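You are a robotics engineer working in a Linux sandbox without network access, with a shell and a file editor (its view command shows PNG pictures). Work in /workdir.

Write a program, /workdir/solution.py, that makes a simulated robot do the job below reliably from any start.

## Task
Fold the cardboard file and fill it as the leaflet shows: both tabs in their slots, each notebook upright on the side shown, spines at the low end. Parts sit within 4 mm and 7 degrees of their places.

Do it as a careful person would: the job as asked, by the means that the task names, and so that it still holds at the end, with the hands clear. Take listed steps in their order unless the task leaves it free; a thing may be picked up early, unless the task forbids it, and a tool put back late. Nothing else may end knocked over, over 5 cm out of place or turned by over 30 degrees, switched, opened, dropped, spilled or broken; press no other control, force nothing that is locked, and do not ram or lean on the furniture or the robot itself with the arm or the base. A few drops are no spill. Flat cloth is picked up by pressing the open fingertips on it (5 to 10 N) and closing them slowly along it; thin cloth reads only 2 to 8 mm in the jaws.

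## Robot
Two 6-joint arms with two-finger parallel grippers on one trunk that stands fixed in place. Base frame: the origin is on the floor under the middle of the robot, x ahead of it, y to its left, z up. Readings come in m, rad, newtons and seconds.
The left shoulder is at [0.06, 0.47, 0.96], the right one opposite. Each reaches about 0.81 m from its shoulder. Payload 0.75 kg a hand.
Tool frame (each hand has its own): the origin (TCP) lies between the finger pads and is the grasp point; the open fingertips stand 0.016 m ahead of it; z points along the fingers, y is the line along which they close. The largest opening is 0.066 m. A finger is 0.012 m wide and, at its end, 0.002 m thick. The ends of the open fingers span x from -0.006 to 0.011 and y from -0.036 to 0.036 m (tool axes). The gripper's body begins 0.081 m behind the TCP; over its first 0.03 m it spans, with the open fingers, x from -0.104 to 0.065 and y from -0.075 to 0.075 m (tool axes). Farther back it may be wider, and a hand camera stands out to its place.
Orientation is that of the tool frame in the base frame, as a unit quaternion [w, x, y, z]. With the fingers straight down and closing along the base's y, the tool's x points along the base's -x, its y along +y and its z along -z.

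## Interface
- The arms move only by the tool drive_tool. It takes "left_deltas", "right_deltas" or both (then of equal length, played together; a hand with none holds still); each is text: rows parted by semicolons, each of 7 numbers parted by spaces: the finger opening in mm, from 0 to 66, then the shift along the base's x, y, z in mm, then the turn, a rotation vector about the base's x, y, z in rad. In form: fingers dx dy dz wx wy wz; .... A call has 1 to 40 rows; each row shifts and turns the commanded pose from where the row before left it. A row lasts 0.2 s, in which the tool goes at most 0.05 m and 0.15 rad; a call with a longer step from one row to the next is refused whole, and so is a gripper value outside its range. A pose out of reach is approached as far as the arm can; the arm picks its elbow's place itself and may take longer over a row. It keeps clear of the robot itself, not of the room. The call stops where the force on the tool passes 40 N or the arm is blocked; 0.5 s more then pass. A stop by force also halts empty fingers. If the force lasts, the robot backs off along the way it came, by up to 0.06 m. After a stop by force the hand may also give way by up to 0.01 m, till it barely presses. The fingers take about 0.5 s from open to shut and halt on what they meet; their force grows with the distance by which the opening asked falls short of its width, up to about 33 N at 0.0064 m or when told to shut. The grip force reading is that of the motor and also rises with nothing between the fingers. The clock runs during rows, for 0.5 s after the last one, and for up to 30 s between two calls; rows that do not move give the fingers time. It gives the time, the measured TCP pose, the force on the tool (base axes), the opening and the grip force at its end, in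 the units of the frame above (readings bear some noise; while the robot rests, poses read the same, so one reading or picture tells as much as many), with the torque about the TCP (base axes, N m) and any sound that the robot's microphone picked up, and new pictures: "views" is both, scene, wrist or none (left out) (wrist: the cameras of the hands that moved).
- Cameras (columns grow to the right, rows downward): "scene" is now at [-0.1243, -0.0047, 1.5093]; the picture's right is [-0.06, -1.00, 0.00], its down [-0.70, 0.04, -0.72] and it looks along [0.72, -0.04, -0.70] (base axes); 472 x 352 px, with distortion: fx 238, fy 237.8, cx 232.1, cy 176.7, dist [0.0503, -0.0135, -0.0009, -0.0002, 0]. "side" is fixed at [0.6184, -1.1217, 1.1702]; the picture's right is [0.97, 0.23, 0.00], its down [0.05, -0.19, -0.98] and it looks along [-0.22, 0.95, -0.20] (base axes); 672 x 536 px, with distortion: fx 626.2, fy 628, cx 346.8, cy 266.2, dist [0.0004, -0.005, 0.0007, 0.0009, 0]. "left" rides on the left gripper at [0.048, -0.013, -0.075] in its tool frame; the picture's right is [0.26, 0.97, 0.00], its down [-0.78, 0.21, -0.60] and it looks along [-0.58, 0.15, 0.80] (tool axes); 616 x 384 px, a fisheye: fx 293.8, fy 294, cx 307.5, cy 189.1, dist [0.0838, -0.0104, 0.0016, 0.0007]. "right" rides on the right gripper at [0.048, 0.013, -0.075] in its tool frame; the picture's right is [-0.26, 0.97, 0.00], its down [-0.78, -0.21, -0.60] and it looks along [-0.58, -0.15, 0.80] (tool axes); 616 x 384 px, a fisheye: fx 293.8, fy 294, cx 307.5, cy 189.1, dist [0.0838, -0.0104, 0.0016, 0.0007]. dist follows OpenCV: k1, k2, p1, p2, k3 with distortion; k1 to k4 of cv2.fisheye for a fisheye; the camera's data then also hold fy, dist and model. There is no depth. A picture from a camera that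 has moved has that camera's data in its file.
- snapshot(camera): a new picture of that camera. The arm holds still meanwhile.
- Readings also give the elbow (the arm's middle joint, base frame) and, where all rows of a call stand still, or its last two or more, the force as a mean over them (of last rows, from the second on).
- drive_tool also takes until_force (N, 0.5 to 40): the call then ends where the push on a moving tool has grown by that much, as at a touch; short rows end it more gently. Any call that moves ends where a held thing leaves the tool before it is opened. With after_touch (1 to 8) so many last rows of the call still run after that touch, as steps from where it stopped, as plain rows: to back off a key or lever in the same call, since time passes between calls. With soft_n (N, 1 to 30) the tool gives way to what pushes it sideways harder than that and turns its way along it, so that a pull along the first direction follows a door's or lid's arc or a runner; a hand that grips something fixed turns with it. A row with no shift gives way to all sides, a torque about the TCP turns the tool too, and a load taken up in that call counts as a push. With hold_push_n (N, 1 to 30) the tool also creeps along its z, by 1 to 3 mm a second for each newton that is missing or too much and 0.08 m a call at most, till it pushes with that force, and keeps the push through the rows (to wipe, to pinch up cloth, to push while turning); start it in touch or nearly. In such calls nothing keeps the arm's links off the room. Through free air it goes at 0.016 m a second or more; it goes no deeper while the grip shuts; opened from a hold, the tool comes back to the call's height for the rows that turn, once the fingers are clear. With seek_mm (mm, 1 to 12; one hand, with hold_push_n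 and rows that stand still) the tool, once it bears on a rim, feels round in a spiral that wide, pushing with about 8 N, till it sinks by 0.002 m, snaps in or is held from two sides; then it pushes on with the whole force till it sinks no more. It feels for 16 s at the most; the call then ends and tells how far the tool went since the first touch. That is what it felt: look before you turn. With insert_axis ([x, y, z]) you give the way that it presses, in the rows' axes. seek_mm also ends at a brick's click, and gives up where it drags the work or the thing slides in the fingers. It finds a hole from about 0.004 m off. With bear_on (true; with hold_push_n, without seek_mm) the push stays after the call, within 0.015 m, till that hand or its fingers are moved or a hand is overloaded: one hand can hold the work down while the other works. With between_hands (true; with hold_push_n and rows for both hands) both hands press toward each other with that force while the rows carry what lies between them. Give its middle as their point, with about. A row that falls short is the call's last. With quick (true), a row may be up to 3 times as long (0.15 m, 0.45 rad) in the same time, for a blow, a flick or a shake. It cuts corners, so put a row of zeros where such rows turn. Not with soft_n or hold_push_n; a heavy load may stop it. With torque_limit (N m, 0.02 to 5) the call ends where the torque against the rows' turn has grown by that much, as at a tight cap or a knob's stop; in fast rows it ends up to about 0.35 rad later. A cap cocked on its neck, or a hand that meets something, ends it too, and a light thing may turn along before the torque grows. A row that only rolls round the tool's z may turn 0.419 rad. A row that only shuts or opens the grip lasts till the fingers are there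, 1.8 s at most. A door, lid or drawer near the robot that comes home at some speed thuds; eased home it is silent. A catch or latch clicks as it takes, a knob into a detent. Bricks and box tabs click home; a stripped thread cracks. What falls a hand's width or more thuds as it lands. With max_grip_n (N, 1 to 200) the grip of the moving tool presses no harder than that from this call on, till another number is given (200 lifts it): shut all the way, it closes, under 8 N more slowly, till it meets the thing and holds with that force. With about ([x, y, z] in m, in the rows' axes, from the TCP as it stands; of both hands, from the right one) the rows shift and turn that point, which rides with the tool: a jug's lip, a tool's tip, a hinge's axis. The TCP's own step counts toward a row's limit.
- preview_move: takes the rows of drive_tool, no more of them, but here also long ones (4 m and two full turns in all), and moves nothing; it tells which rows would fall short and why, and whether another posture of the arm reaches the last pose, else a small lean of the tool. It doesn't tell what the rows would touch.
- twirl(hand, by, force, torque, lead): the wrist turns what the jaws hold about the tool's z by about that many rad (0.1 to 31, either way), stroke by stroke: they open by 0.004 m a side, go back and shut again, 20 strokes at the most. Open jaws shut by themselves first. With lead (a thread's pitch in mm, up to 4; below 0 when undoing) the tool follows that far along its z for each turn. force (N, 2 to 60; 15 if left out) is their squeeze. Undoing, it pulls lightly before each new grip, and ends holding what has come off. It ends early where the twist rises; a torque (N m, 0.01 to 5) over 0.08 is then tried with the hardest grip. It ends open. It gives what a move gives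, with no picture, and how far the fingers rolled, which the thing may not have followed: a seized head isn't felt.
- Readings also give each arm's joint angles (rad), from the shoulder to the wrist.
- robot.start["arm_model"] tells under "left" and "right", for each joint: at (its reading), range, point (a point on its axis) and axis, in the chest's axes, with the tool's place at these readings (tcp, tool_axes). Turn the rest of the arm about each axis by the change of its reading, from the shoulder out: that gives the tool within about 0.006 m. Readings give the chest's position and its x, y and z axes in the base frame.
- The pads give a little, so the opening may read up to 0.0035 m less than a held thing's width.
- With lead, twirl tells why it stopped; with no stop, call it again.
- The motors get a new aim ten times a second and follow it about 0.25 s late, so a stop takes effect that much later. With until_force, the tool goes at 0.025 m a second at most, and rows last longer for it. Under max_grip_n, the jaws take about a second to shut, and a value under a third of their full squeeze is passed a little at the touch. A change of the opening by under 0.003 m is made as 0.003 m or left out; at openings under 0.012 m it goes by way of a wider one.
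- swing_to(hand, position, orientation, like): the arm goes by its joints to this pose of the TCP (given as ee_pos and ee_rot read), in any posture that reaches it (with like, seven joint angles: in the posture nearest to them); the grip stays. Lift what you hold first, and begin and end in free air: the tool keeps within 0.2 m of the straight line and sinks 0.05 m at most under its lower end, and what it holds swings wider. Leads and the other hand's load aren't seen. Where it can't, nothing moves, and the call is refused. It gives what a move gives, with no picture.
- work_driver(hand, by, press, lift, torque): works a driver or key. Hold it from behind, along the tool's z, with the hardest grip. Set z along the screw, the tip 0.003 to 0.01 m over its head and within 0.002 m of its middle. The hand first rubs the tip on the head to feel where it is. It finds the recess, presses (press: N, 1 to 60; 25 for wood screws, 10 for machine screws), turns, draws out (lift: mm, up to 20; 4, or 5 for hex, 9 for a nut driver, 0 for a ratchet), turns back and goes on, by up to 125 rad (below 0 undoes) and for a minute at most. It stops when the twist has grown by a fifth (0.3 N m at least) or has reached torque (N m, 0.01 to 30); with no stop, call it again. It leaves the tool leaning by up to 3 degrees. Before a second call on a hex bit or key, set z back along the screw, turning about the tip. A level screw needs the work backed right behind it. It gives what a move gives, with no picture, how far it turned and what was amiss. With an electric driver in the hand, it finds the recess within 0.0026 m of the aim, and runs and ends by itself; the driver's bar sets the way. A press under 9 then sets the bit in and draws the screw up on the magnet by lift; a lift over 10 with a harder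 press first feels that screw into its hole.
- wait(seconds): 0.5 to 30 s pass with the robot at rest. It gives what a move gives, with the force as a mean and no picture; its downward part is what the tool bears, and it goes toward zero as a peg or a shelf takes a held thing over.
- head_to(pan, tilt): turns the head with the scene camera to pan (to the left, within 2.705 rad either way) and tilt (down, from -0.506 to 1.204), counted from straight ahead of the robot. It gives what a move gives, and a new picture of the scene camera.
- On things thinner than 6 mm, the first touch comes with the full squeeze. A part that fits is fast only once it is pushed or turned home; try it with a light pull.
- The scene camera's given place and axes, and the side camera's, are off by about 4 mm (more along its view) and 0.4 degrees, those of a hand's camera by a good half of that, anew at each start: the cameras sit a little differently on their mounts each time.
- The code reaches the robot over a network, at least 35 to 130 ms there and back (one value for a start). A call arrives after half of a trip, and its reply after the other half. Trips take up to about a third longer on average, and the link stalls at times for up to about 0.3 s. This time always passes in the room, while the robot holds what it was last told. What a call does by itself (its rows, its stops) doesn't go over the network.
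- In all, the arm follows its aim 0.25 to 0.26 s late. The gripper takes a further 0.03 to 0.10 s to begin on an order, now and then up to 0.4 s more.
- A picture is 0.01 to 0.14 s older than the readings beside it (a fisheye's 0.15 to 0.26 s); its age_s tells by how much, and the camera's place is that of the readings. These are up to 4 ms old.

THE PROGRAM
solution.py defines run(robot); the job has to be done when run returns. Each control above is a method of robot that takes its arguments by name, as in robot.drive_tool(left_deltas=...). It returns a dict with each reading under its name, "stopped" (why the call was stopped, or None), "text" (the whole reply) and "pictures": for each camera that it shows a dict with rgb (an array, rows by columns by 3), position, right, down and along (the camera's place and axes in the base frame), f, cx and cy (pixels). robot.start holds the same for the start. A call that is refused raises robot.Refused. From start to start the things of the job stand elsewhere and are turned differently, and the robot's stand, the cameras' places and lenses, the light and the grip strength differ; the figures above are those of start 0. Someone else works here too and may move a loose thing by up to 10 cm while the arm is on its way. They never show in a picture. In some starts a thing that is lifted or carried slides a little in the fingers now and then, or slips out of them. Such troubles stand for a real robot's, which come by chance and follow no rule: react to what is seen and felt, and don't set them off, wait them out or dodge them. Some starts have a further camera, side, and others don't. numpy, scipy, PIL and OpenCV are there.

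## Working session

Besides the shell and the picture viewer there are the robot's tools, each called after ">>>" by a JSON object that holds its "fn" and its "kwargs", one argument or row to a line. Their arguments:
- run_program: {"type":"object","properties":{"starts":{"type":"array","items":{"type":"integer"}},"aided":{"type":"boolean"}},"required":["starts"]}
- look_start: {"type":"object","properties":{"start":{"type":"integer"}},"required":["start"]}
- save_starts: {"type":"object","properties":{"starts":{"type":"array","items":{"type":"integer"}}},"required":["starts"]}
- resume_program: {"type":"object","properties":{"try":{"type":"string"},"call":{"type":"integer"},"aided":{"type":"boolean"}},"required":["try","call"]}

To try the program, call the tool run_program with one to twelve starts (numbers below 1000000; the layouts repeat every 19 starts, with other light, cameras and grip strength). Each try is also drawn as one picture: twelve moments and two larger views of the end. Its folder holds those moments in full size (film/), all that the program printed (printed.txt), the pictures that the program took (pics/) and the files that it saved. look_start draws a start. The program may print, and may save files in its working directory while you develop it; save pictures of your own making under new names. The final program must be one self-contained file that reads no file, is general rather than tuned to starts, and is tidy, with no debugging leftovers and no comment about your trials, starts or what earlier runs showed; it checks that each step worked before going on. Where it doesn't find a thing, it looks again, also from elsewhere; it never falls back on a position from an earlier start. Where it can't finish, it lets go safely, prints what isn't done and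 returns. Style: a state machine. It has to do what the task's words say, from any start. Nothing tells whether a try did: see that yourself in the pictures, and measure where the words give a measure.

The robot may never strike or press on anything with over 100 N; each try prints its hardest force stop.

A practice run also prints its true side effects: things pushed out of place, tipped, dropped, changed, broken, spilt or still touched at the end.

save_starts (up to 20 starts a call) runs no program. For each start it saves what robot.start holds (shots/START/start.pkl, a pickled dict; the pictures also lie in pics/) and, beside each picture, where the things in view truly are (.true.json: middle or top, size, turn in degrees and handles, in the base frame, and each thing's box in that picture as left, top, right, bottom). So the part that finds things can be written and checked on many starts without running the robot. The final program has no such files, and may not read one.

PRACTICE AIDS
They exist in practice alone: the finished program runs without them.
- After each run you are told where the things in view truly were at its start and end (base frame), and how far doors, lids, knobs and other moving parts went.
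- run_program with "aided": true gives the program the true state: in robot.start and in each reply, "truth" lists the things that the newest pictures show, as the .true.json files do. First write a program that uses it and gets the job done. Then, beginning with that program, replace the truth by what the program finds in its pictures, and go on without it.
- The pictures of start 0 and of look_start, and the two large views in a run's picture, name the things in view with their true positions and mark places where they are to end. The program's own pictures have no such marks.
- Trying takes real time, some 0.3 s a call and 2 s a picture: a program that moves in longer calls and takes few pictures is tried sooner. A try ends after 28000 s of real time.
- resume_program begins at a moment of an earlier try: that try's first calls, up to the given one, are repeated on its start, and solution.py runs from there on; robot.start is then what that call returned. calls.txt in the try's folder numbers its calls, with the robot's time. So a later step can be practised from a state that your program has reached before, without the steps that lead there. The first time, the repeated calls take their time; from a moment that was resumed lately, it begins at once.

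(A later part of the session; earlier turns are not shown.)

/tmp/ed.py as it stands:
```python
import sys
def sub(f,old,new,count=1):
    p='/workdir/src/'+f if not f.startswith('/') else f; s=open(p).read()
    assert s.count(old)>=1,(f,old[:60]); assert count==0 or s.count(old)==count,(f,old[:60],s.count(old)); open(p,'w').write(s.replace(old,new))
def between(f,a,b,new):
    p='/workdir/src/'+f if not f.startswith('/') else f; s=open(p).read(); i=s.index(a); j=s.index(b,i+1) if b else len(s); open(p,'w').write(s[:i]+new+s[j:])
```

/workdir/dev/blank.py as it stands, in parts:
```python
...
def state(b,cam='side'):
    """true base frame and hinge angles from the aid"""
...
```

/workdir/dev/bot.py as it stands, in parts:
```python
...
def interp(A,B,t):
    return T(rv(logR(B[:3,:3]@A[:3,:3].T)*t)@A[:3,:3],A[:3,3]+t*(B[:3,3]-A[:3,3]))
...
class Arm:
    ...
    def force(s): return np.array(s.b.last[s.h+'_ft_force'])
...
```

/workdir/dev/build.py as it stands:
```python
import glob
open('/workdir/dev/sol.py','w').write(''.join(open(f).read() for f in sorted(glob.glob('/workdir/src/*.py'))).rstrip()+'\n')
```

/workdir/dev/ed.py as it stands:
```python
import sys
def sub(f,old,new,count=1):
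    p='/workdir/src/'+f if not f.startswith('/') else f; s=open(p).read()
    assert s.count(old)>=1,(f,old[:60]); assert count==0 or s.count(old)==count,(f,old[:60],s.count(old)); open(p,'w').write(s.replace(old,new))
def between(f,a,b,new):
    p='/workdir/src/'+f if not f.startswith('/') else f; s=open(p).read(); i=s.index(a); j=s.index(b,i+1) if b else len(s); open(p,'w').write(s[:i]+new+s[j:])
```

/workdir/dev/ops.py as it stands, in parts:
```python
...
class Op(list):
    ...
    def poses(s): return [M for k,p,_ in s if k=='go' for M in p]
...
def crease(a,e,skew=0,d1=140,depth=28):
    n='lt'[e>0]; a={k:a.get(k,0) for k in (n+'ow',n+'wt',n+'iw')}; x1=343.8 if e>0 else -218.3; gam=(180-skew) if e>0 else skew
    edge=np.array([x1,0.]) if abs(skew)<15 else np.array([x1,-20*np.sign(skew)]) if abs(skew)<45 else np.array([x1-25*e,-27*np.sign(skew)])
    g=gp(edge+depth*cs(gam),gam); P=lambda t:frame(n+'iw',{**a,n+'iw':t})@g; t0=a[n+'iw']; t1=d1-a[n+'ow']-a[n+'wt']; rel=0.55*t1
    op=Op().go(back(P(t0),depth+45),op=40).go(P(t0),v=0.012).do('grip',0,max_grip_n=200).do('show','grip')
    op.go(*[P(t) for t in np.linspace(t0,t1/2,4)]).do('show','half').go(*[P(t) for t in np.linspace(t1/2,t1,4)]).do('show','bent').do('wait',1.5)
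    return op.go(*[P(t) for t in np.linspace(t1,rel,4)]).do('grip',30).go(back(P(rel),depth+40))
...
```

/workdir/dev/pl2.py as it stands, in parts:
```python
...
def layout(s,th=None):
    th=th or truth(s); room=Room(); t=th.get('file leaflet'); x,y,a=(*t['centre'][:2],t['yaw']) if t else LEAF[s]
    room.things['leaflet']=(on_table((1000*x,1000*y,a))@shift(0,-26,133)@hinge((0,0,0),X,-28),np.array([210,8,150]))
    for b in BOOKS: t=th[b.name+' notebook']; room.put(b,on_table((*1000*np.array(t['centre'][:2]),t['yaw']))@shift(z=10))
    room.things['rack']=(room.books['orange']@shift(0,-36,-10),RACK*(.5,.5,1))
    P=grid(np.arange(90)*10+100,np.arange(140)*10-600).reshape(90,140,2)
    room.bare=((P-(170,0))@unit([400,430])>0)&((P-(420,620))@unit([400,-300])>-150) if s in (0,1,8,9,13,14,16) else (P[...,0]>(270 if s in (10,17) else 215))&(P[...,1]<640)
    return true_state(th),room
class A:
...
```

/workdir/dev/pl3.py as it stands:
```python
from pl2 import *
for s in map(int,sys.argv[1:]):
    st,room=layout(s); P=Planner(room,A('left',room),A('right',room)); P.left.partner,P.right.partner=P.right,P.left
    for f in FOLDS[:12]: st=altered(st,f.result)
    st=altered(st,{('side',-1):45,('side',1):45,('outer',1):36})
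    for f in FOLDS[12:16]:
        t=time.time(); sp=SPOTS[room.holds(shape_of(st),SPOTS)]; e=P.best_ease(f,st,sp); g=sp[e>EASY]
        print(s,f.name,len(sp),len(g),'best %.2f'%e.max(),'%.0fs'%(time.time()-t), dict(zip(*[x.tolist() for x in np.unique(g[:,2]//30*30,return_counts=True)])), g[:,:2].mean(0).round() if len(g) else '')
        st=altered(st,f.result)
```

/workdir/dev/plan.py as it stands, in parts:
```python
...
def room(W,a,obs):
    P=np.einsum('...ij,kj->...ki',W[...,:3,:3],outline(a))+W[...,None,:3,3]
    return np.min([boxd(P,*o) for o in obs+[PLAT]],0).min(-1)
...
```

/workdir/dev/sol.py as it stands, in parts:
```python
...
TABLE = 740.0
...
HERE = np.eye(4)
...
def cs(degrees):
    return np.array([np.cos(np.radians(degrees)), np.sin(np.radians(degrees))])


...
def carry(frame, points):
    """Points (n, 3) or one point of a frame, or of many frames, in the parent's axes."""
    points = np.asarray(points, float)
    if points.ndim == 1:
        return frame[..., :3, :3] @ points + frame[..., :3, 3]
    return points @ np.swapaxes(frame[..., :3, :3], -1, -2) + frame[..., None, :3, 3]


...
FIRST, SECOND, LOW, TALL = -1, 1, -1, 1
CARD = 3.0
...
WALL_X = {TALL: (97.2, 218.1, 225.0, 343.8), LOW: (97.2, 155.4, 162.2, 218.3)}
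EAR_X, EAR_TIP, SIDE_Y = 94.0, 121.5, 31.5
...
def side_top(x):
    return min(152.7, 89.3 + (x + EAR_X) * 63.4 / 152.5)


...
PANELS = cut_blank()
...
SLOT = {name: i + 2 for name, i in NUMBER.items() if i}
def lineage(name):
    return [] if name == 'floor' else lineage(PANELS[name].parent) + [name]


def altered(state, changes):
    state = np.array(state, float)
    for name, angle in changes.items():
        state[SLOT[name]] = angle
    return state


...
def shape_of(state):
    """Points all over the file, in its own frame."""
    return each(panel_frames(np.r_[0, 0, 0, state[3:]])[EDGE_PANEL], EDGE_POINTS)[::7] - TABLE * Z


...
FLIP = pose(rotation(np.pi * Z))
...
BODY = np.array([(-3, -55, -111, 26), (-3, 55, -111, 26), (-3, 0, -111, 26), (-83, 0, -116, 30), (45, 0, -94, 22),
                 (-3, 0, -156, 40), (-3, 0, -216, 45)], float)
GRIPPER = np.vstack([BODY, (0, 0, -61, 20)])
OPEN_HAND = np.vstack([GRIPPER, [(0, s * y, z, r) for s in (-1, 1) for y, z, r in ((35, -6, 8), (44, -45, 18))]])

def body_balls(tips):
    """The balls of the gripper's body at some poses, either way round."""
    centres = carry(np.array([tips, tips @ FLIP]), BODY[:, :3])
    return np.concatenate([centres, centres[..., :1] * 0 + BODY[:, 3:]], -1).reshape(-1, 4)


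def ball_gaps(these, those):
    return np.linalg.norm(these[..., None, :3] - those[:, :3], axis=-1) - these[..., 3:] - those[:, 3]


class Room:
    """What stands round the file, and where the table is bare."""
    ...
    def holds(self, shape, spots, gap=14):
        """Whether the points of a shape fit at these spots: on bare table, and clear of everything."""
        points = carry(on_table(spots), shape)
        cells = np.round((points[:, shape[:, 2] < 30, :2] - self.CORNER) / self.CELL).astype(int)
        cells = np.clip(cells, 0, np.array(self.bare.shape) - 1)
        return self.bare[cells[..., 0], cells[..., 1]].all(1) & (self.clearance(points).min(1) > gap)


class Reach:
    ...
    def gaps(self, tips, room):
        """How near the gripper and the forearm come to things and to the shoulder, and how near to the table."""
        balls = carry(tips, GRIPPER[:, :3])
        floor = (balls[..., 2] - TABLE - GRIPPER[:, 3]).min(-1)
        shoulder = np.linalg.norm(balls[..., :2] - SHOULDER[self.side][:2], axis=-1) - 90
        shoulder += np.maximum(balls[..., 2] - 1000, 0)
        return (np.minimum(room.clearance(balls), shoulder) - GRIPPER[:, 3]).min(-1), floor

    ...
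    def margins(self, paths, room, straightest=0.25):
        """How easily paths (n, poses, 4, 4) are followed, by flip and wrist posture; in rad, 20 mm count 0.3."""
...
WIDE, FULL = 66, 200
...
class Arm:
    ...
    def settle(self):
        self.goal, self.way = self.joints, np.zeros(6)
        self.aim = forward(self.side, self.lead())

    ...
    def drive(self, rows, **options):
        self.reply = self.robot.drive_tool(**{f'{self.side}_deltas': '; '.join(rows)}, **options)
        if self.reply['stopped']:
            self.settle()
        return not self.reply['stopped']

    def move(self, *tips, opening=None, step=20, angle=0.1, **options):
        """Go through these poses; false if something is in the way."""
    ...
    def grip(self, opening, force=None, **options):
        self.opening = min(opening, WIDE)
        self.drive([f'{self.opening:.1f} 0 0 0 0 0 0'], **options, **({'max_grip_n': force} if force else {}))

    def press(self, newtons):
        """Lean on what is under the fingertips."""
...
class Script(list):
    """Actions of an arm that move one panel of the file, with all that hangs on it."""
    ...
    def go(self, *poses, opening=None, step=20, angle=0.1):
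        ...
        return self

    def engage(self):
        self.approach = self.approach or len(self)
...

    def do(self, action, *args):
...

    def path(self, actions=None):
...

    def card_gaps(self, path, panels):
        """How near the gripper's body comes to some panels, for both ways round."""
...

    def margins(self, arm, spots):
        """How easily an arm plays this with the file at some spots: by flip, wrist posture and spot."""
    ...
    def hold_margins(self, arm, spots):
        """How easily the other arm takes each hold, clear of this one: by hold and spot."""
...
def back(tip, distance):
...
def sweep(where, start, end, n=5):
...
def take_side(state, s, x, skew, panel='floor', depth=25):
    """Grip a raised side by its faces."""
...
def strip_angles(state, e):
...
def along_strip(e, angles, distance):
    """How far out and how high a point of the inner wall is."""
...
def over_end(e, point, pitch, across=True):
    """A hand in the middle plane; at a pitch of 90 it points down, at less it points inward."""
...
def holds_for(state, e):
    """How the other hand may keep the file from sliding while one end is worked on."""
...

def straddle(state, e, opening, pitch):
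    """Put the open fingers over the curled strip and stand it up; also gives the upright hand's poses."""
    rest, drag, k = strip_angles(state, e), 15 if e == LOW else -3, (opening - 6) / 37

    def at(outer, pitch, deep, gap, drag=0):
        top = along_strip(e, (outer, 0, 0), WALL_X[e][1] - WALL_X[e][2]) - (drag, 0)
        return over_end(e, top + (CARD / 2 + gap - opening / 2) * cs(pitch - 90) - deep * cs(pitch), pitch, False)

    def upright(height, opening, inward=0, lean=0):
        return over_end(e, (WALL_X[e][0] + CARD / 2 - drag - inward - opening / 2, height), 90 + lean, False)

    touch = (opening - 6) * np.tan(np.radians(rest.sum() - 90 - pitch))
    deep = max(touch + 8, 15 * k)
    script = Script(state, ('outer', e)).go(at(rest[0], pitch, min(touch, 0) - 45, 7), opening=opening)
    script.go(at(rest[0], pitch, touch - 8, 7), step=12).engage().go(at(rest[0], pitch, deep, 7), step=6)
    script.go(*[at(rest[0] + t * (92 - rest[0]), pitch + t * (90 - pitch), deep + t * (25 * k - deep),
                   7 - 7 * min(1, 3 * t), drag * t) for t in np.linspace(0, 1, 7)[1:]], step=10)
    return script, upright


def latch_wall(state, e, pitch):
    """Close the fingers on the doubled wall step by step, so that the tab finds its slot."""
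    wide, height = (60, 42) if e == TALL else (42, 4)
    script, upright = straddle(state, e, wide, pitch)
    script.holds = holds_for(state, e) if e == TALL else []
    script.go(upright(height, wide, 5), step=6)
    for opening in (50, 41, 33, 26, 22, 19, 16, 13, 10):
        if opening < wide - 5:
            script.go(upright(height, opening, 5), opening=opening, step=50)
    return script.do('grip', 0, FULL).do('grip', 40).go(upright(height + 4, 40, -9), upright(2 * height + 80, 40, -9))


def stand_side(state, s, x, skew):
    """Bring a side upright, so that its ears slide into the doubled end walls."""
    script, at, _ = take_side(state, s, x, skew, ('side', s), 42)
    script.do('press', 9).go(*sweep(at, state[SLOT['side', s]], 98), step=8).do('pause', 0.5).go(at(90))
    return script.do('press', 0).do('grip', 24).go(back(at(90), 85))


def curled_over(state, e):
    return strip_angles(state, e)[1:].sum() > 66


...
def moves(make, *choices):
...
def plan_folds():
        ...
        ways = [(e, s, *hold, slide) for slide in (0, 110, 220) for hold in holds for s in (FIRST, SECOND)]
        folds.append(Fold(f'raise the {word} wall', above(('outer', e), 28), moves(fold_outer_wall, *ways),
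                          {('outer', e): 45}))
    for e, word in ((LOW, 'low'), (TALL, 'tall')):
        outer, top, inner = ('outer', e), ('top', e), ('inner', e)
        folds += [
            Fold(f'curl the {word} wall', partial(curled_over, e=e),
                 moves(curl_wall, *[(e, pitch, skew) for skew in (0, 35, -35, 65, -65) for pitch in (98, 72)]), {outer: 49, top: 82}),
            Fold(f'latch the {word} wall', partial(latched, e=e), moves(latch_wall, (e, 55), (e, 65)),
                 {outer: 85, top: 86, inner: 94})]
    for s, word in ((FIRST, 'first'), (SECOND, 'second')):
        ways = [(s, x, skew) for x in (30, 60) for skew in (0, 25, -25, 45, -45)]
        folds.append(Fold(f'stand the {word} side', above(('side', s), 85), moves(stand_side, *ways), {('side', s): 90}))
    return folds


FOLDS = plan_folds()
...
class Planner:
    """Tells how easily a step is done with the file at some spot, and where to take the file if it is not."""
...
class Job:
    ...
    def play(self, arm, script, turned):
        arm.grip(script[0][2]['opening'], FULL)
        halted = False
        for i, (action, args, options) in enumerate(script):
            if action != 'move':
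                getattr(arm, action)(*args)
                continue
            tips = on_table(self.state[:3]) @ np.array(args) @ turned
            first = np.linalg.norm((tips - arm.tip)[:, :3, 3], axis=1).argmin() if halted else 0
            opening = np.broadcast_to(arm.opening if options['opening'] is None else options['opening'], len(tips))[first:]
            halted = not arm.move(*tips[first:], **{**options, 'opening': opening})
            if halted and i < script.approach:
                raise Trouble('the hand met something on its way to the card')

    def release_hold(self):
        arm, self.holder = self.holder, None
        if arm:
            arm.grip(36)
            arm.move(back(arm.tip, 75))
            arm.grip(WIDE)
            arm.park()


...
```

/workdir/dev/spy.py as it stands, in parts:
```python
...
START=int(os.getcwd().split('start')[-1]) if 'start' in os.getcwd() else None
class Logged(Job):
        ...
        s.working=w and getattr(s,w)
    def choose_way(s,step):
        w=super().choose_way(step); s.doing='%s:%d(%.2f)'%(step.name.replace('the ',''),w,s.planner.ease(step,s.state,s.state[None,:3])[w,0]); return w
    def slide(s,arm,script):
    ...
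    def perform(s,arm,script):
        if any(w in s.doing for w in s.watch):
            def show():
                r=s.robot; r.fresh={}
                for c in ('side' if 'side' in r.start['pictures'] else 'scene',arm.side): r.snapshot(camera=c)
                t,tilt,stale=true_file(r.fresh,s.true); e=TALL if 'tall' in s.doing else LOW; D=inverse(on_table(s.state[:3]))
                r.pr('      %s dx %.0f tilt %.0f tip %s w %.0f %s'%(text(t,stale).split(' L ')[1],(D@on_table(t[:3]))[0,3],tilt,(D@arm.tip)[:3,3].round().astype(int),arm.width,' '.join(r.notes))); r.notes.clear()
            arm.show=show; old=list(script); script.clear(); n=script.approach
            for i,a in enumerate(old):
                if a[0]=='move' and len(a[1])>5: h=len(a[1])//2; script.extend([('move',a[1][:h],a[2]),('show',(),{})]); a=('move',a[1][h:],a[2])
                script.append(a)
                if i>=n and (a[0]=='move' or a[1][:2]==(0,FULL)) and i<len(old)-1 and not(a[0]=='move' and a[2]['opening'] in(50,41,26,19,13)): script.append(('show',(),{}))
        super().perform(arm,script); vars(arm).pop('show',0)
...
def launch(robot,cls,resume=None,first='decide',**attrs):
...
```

```bash
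cd /workdir; cat > dev/e1.py <<'EOF'
import sys; sys.path.insert(0,'/workdir/dev')
from ed import *
between('60_moves.py','def straddle(','def curled_over(','''def straddle(state, e, opening, pitch):
    """Put the open fingers over the curled strip and stand it up; also gives the upright hand's poses."""
    rest, k = strip_angles(state, e), (opening - 6) / 37
    drag, wide = (-3, 14) if e == TALL else (15, 7)

    def at(outer, pitch, deep, gap, drag=0):
        top = along_strip(e, (outer, 0, 0), WALL_X[e][1] - WALL_X[e][2]) - (drag, 0)
        return over_end(e, top + (CARD / 2 + gap - opening / 2) * cs(pitch - 90) - deep * cs(pitch), pitch, False)

    def upright(height, opening, inward=0):
        return over_end(e, (WALL_X[e][0] + CARD / 2 - drag - inward - opening / 2, height), 90, False)

    touch = (opening - 6) * np.tan(np.radians(rest.sum() - 90 - pitch))
    deep = max(touch + 8, 15 * k)
    script = Script(state, ('outer', e)).go(at(rest[0], pitch, min(touch, 0) - 45, wide), opening=opening)
    script.go(at(rest[0], pitch, touch - 8, wide), step=12).engage().go(at(rest[0], pitch, deep, wide), step=6)
    script.go(*[at(rest[0] + t * (92 - rest[0]), pitch + t * (90 - pitch), deep + t * (25 * k - deep),
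                   wide * max(0, 1 - 3 * t), drag * t) for t in np.linspace(0, 1, 7)[1:]], step=10)
    return script, upright


def latch_wall(state, e, pitch):
    """Close the fingers on the doubled wall step by step, so that the tab finds its slot.

    The tall wall only folds right round an ear, so the other hand holds one side upright.
    """
    wide, height = (64, 42) if e == TALL else (42, 4)
    script, upright = straddle(state, e, wide, pitch)
    if e == TALL:
        places = ((-10, 40), (-25, 20), (5, 55), (-40, 0))
        script.holds = [lift_side(state, s, *place, 90)[0] for s in (FIRST, SECOND) for place in places]
    script.go(upright(height, wide, 5), step=6)
    for opening in (50, 41, 33, 26, 22, 19, 16, 13, 10):
        if opening < wide - 5:
            script.go(upright(height, opening, 5), opening=opening, step=50)
    return script.do('grip', 0, FULL).do('grip', 40).go(upright(height + 4, 40, -9), upright(2 * height + 80, 40, -9))


def lift_side(state, s, x, skew, angle):
    script, at, _ = take_side(state, s, x, skew, ('side', s), 40)
    return script.do('press', 9).go(*sweep(at, state[SLOT['side', s]], angle), step=8), at


def stand_side(state, s, x, skew):
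    """Bring a side upright, so that its ears slide into the doubled end walls."""
    script, at = lift_side(state, s, x, skew, 98)
    return script.do('pause', 0.5).go(at(90)).do('press', 0).do('grip', 24).go(back(at(90), 85))


''')
sub('60_moves.py',"moves(latch_wall, (e, 55), (e, 65))","moves(latch_wall, (e, 55), (e, 62))")
sub('50_room.py',"""        balls = carry(tips, GRIPPER[:, :3])
        floor = (balls[..., 2] - TABLE - GRIPPER[:, 3]).min(-1)
""","""        balls = carry(tips, SHUT_HAND[:, :3])
        floor = (balls[..., :-1, 2] - TABLE - GRIPPER[:, 3]).min(-1)
""")
sub('50_room.py',"shoulder) - GRIPPER[:, 3]).min(-1), floor","shoulder) - SHUT_HAND[:, 3]).min(-1), floor")
sub('50_room.py',"OPEN_HAND = ","SHUT_HAND = np.vstack([GRIPPER, (0, 0, -10, 20)])\nOPEN_HAND = ")
sub('55_arm.py',"""        if self.reply['stopped']:
            self.settle()
        return not""","""        if self.reply['stopped'] or 'out of reach' in self.reply['text']:
            self.settle()
        return not""")
sub('80_job.py',"""            arm.grip(36)
            arm.move(back(arm.tip, 75))""","""            arm.press(0)
            arm.grip(26)
            arm.move(back(arm.tip, 85))""")
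EOF
python3 dev/e1.py && python3 dev/build.py && python3 - <<'EOF'
import sys; sys.path.insert(0,'dev')
from sol import *
np.set_printoptions(precision=2,suppress=True)
st=np.zeros(15)
for f in FOLDS[:15]: st=altered(st,f.result)
s=latch_wall(st,TALL,55); mine=body_balls(s.path())
for h in s.holds[:4]:
    p=h.path(); print('pair gap %.0f'%ball_gaps(mine,body_balls(p[-1:])).min(),'card',h.card_gaps(p,[h.panel not in ('floor',*lineage(n)) for n in PANELS]),'table',[(carry(p@f,BODY[:,:3])[...,2]-BODY[:,3]).min().round() for f in (HERE,FLIP)])
EOF
sed -i 's/for f in FOLDS\[12:16\]:/for f in FOLDS[12:14]: st=altered(st,f.result)\n    for f in FOLDS[14:16]:/' dev/pl3.py; (python3 dev/pl3.py 3 4 & python3 dev/pl3.py 17 16 > dev/p2.txt; wait; cat dev/p2.txt)
```

```text
pair gap -13 card [10.15 20.97] table [np.float64(47.0), np.float64(39.0)]
pair gap -26 card [31.32 40.85] table [np.float64(56.0), np.float64(55.0)]
pair gap 4 card [-6.14  3.86] table [np.float64(36.0), np.float64(16.0)]
pair gap -27 card [27.67 49.82] table [np.float64(56.0), np.float64(56.0)]
3 curl the tall wall 2114 160 best 0.40 16s {60: 8, 90: 75, 120: 77} [435. 143.]
3 latch the tall wall 3129 0 best 0.04 12s {} 
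4 curl the tall wall 2966 117 best 0.40 18s {60: 12, 90: 65, 120: 40} [432. 135.]
4 latch the tall wall 4215 0 best 0.04 12s {} 
17 curl the tall wall 3906 200 best 0.40 25s {-120: 1, 60: 28, 90: 91, 120: 78, 150: 2} [454. 150.]
17 latch the tall wall 4911 0 best 0.04 13s {} 
16 curl the tall wall 3133 801 best 0.40 22s {-150: 76, -120: 116, -90: 115, -60: 99, 30: 6, 60: 17, 90: 101, 120: 239, 150: 32} [400.  78.]
16 latch the tall wall 4369 0 best 0.04 15s {} 
```

```bash
cd /workdir; python3 - <<'EOF'
import sys; sys.path.insert(0,'dev')
from sol import *
np.set_printoptions(precision=0,suppress=True)
st=np.zeros(15)
for f in FOLDS[:15]: st=altered(st,f.result)
s=latch_wall(st,TALL,55); P=s.path()
def bb(t): c=carry(t,BODY[:,:3]); return np.concatenate([c,c[...,:1]*0+BODY[:,3:]],-1).reshape(-1,4)
for x,skew,d in ((-10,40,40),(-30,45,36),(-45,45,32),(-45,30,32),(-55,40,30),(-55,20,30),(-30,55,32),(-60,10,28)):
    h,at,_=take_side(st,1,x,skew,('side',1),d); h.go(*sweep(at,50,90)); p=h.path()
    print((x,skew,d),'z %.0f'%p[-1,2,3],'pair',np.array([[ball_gaps(bb(P@a),bb(p[-1:]@b)).min() for a in (HERE,FLIP)] for b in (HERE,FLIP)]).ravel(),'card',h.card_gaps(p,[h.panel not in ('floor',*lineage(n)) for n in PANELS]),h.card_gaps(p[:3],slice(None)),'table',np.array([(carry(p@f,BODY[:,:3])[...,2]-BODY[:,3]).min() for f in (HERE,FLIP)]))
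EOF
```

```text
(-10, 40, 40) z 54 pair [  6.   9. -13.  -9.] card [21. 10.] [24. 17.] table [39. 47.]
(-30, 45, 36) z 50 pair [32. 34. 14. 17.] card [34. 12.] [31. 14.] table [26. 39.]
(-45, 45, 32) z 48 pair [46. 48. 28. 30.] card [35. 22.] [36. 27.] table [25. 37.]
(-45, 30, 32) z 48 pair [21. 24. -5. -2.] card [43. 27.] [35. 36.] table [48. 50.]
(-55, 40, 30) z 46 pair [47. 49. 26. 28.] card [39. 30.] [40. 34.] table [32. 40.]
(-55, 20, 30) z 46 pair [ 14.  17. -15. -11.] card [46. 36.] [38. 39.] table [53. 55.]
(-30, 55, 32) z 54 pair [48. 50. 37. 39.] card [26.  9.] [35. 17.] table [11. 31.]
(-60, 10, 28) z 45 pair [  3.   7. -20. -15.] card [51. 42.] [34. 39.] table [57. 58.]
```

```bash
cd /workdir; cat > dev/e1.py <<'EOF'
import sys; sys.path.insert(0,'/workdir/dev')
from ed import *
sub('60_moves.py',"((-10, 40), (-25, 20), (5, 55), (-40, 0))","((-45, 45), (-30, 53), (-55, 38))")
sub('60_moves.py',"('side', s), 40)","('side', s), min(42, 0.42 * (side_top(x) - SIDE_Y)))")
EOF
python3 dev/e1.py && python3 dev/build.py; (python3 dev/pl3.py 3 4 & python3 dev/pl3.py 17 16 > dev/p2.txt; wait; cat dev/p2.txt) | grep latch
```

```text
3 latch the tall wall 3129 10 best 0.32 12s {-150: 7, -120: 1, 30: 1, 90: 1} [356. 110.]
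4 latch the tall wall 4215 1 best 0.31 14s {-150: 1} [340. 100.]
17 latch the tall wall 4911 0 best 0.13 13s {} 
16 latch the tall wall 4369 601 best 0.32 13s {-150: 58, -120: 84, -90: 67, -60: 20, 30: 60, 60: 106, 90: 144, 120: 59, 150: 3} [373.  44.]
```

```bash
cd /workdir; cat > dev/t3.py <<'EOF'
from pl2 import *
np.set_printoptions(precision=2,suppress=True,linewidth=170)
s=int(sys.argv[1]); st,room=layout(s); L,R=A('left',room),A('right',room); L.partner,R.partner=R,L; P=Planner(room,L,R)
for f in FOLDS[:15]: st=altered(st,f.result)
st=altered(st,{('side',-1):45,('side',1):45})
sp=SPOTS[room.holds(shape_of(st),SPOTS)]; sc=latch_wall(st,TALL,55); e=sc.margins(L,sp).max((0,1)); sp=sp[(e>.22)]; print(len(sp),'worker ok; y range',sp[:,1].min())
empty=Room(); R0=A('right',empty)
for x,sk in ((-45,45),(-45,60),(-45,75),(-60,70)):
  for side in (-1,1):
    h=lift_side(st,side,x,sk,90)[0]; sc.holds=[h]
    a=h.margins(R0,sp).max((0,1)); b=h.margins(R,sp).max((0,1)); c=sc.hold_margins(L,sp)[0]
    print(x,sk,side,'reach',(a>.2).sum(),'room',(b>.2).sum(),'pair',(c>.2).sum(),sp[a>.2].mean(0).round() if (a>.2).any() else '',sp[a>.2,1].max() if (a>.2).any() else '')
EOF
python3 dev/t3.py 17; python3 dev/t3.py 4
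```

```text
2542 worker ok; y range 60
-45 45 -1 reach 12 room 0 pair 0 [405. 163.  58.] 220
-45 45 1 reach 35 room 0 pair 0 [434. 130. 101.] 180
-45 60 -1 reach 31 room 0 pair 0 [410. 135.  61.] 180
-45 60 1 reach 110 room 0 pair 0 [444. 138.  91.] 220
-45 75 -1 reach 0 room 0 pair 0  
-45 75 1 reach 0 room 0 pair 0  
-60 70 -1 reach 0 room 0 pair 0  
-60 70 1 reach 0 room 0 pair 0  
2239 worker ok; y range 20
-45 45 -1 reach 49 room 0 pair 0 [362. 129.  69.] 240
-45 45 1 reach 97 room 0 pair 0 [405.  98. 109.] 200
-45 60 -1 reach 154 room 0 pair 0 [359. 127.  62.] 240
-45 60 1 reach 139 room 1 pair 1 [409. 116. 101.] 220
-45 75 -1 reach 0 room 0 pair 0  
-45 75 1 reach 0 room 0 pair 0  
-60 70 -1 reach 0 room 0 pair 0  
-60 70 1 reach 0 room 0 pair 0  
```

```bash
cd /workdir; cat > dev/e1.py <<'EOF'
import sys; sys.path.insert(0,'/workdir/dev')
from ed import *
between('60_moves.py','def straddle(','def lift_side(','''def latch_wall(state, e, pitch, stand=66, free=True):
    """Put the open fingers over the curled strip and close them step by step, so that the tab finds its slot.

    The tall wall has to lean while they begin to close: the tab then digs in and bends the second crease.
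    """
    rest = strip_angles(state, e)
    wide, gap, stand, height, drag = (64, 14, stand, 34, 0) if e == TALL else (42, 7, 92, 4, 15)

    def apex(outer):
        return along_strip(e, (outer, 0, 0), WALL_X[e][1] - WALL_X[e][2])

    def over(point, pitch, deep, gap):
        return over_end(e, point + (CARD / 2 + gap - wide / 2) * cs(pitch - 90) - deep * cs(pitch), pitch, False)

    def upright(outer_finger, opening, rise=0):
        return over_end(e, (outer_finger - opening / 2, height + rise), 90, False)

    touch = (wide - 6) * np.tan(np.radians(rest.sum() - 90 - pitch))
    deep = max(touch + 8, 0.4 * (wide - 6))
    script = Script(state, ('outer', e)).go(over(apex(rest[0]), pitch, min(touch, 0) - 45, gap), opening=wide)
    script.go(over(apex(rest[0]), pitch, touch - 8, gap), step=12).engage()
    script.go(*[over(apex(rest[0] + t * (stand - rest[0])) - (drag * t, 0), pitch + t * (90 - pitch),
                     deep + t * (0.68 * (wide - 6) - deep), gap * max(0, 1 - 3 * t)) for t in np.linspace(0, 1, 7)], step=8)
    shut = WALL_X[e][0] + CARD / 2 - 4 / 3 * drag
    leaning = max(shut, apex(stand)[0] + CARD / 2 - 2 * drag)
    script.go(upright(leaning, wide), step=6)
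    if e == TALL:
        script.holds = holds_for(state, e)
        if free: script.do('go_on_alone')
    for opening in (57, 52, 47, 42, 37, 33, 29, 26, 22, 19, 16, 13, 10):
        if opening < wide - 5:
            script.go(upright(np.interp(opening, (10, 116 - stand), (shut, leaning)), opening), opening=opening, step=50)
    return script.do('grip', 0, FULL).do('grip', 40).go(upright(shut + 14, 40, 4), upright(shut + 14, 40, height + 84))


''')
sub('60_moves.py',"moves(latch_wall, (e, 55), (e, 62))","moves(latch_wall, (e, 55), (e, 62), (e, 55, 72), (e, 55, 66, False), (e, 55, 59), (e, 55, 72, False))")
sub('80_job.py',"""            if action != 'move':
                getattr(arm, action)(*args)
""","""            if action == 'go_on_alone':
                self.release_hold()
                continue
            if action != 'move':
                getattr(arm, action)(*args)
""")
sub('/workdir/dev/spy.py',"a[2]['opening'] in(50,41,26,19,13))","a[2]['opening'] in(57,47,37,29,26,19,16,13))")
sub('/workdir/dev/spy.py',"""    def choose_way(s,step):
        w=super().choose_way(step);""","""    force={}
    def choose_way(s,step):
        w=super().choose_way(step)
        if step.name in s.force: order=s.force[step.name]; n=len(step.moves(s.state)); w=w//n*n+order[(s.tries[step.name]-1)%len(order)]
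        pass;""")
EOF
python3 dev/e1.py && python3 dev/build.py && python3 - <<'EOF'
import sys; sys.path.insert(0,'dev')
from sol import *
np.set_printoptions(precision=0,suppress=True)
st=np.zeros(15)
for f in FOLDS[:15]: st=altered(st,f.result)
st=altered(st,{('outer',-1):56,('top',-1):82,('inner',-1):2})
for e in (LOW,TALL):
  s=latch_wall(st,e,55); print([(a[0] if a[0]!='move' else (a[1][-1][[0,2],3].round().tolist(),a[2]['opening'])) for a in s])
EOF
cat > solution.py <<'EOF'
import sys; sys.path.insert(0,'/workdir/dev')
from spy import *
ORDER={17:[0,2,3,4,5],13:[2,4,0,3,5],6:[3,5,0,2,4],2:[4,0,2,3,5]}
def run(robot): launch(robot,Aided,watch=('latch tall',),MOST_TRIES=4,MOST_TROUBLES=3,force={'latch the tall wall':ORDER[START]})
EOF
```

```text
[([-147.0, 96.0], 42), ([-126.0, 66.0], None), ([-61.0, 35.0], None), ([-58.0, 4.0], None), ([-62.0, 4.0], 33), ([-64.0, 4.0], 29), ([-66.0, 4.0], 26), ([-68.0, 4.0], 22), ([-69.0, 4.0], 19), ([-71.0, 4.0], 16), ([-72.0, 4.0], 13), ([-74.0, 4.0], 10), 'grip', 'grip', ([-73.0, 92.0], None)]
[([197.0, 151.0], 64), ([176.0, 121.0], None), ([116.0, 73.0], None), ([116.0, 34.0], None), 'go_on_alone', ([119.0, 34.0], 57), ([122.0, 34.0], 52), ([121.0, 34.0], 47), ([117.0, 34.0], 42), ([113.0, 34.0], 37), ([110.0, 34.0], 33), ([108.0, 34.0], 29), ([105.0, 34.0], 26), ([102.0, 34.0], 22), ([100.0, 34.0], 19), ([98.0, 34.0], 16), ([96.0, 34.0], 13), ([94.0, 34.0], 10), 'grip', 'grip', ([93.0, 152.0], None)]
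```

```bash
cd /workdir; cat solution.py; ls src dev; wc -l src/*.py
```

```text
import sys; sys.path.insert(0,'/workdir/dev')
from spy import *
ORDER={17:[0,2,3,4,5],13:[2,4,0,3,5],6:[3,5,0,2,4],2:[4,0,2,3,5]}
def run(robot): launch(robot,Aided,watch=('latch tall',),MOST_TRIES=4,MOST_TROUBLES=3,force={'latch the tall wall':ORDER[START]})
dev:
__pycache__
a.png
an1.py
an2.py
an3.py
an4.py
blank.py
bot.py
build.py
cal1.pkl
cal1.py
cal2.py
cal3.py
cal4.py
cal5.py
cal6.py
e1.py
ed.py
fit0.py
gap1.py
geo.py
leaf.py
lib.py
m_left0.png
m_left1.png
m_scene0.png
m_scene1.png
m_side0.png
m_side1.png
o
ops.py
ops2.py
ops_old.py
p1.txt
p2.txt
pl1.py
pl2.py
pl3.py
plan.py
show.py
sol.py
spy.py
src_072
t1.py
t2.py
t3.py
top.py
views.py

src:
10_base.py
20_kin.py
30_card.py
40_view.py
50_room.py
55_arm.py
57_cal.py
60_moves.py
65_books.py
70_plan.py
80_job.py
  124 src/10_base.py
   66 src/20_kin.py
  159 src/30_card.py
  101 src/40_view.py
  105 src/50_room.py
  170 src/55_arm.py
  117 src/57_cal.py
  366 src/60_moves.py
   40 src/65_books.py
  103 src/70_plan.py
  204 src/80_job.py
 1555 total
```

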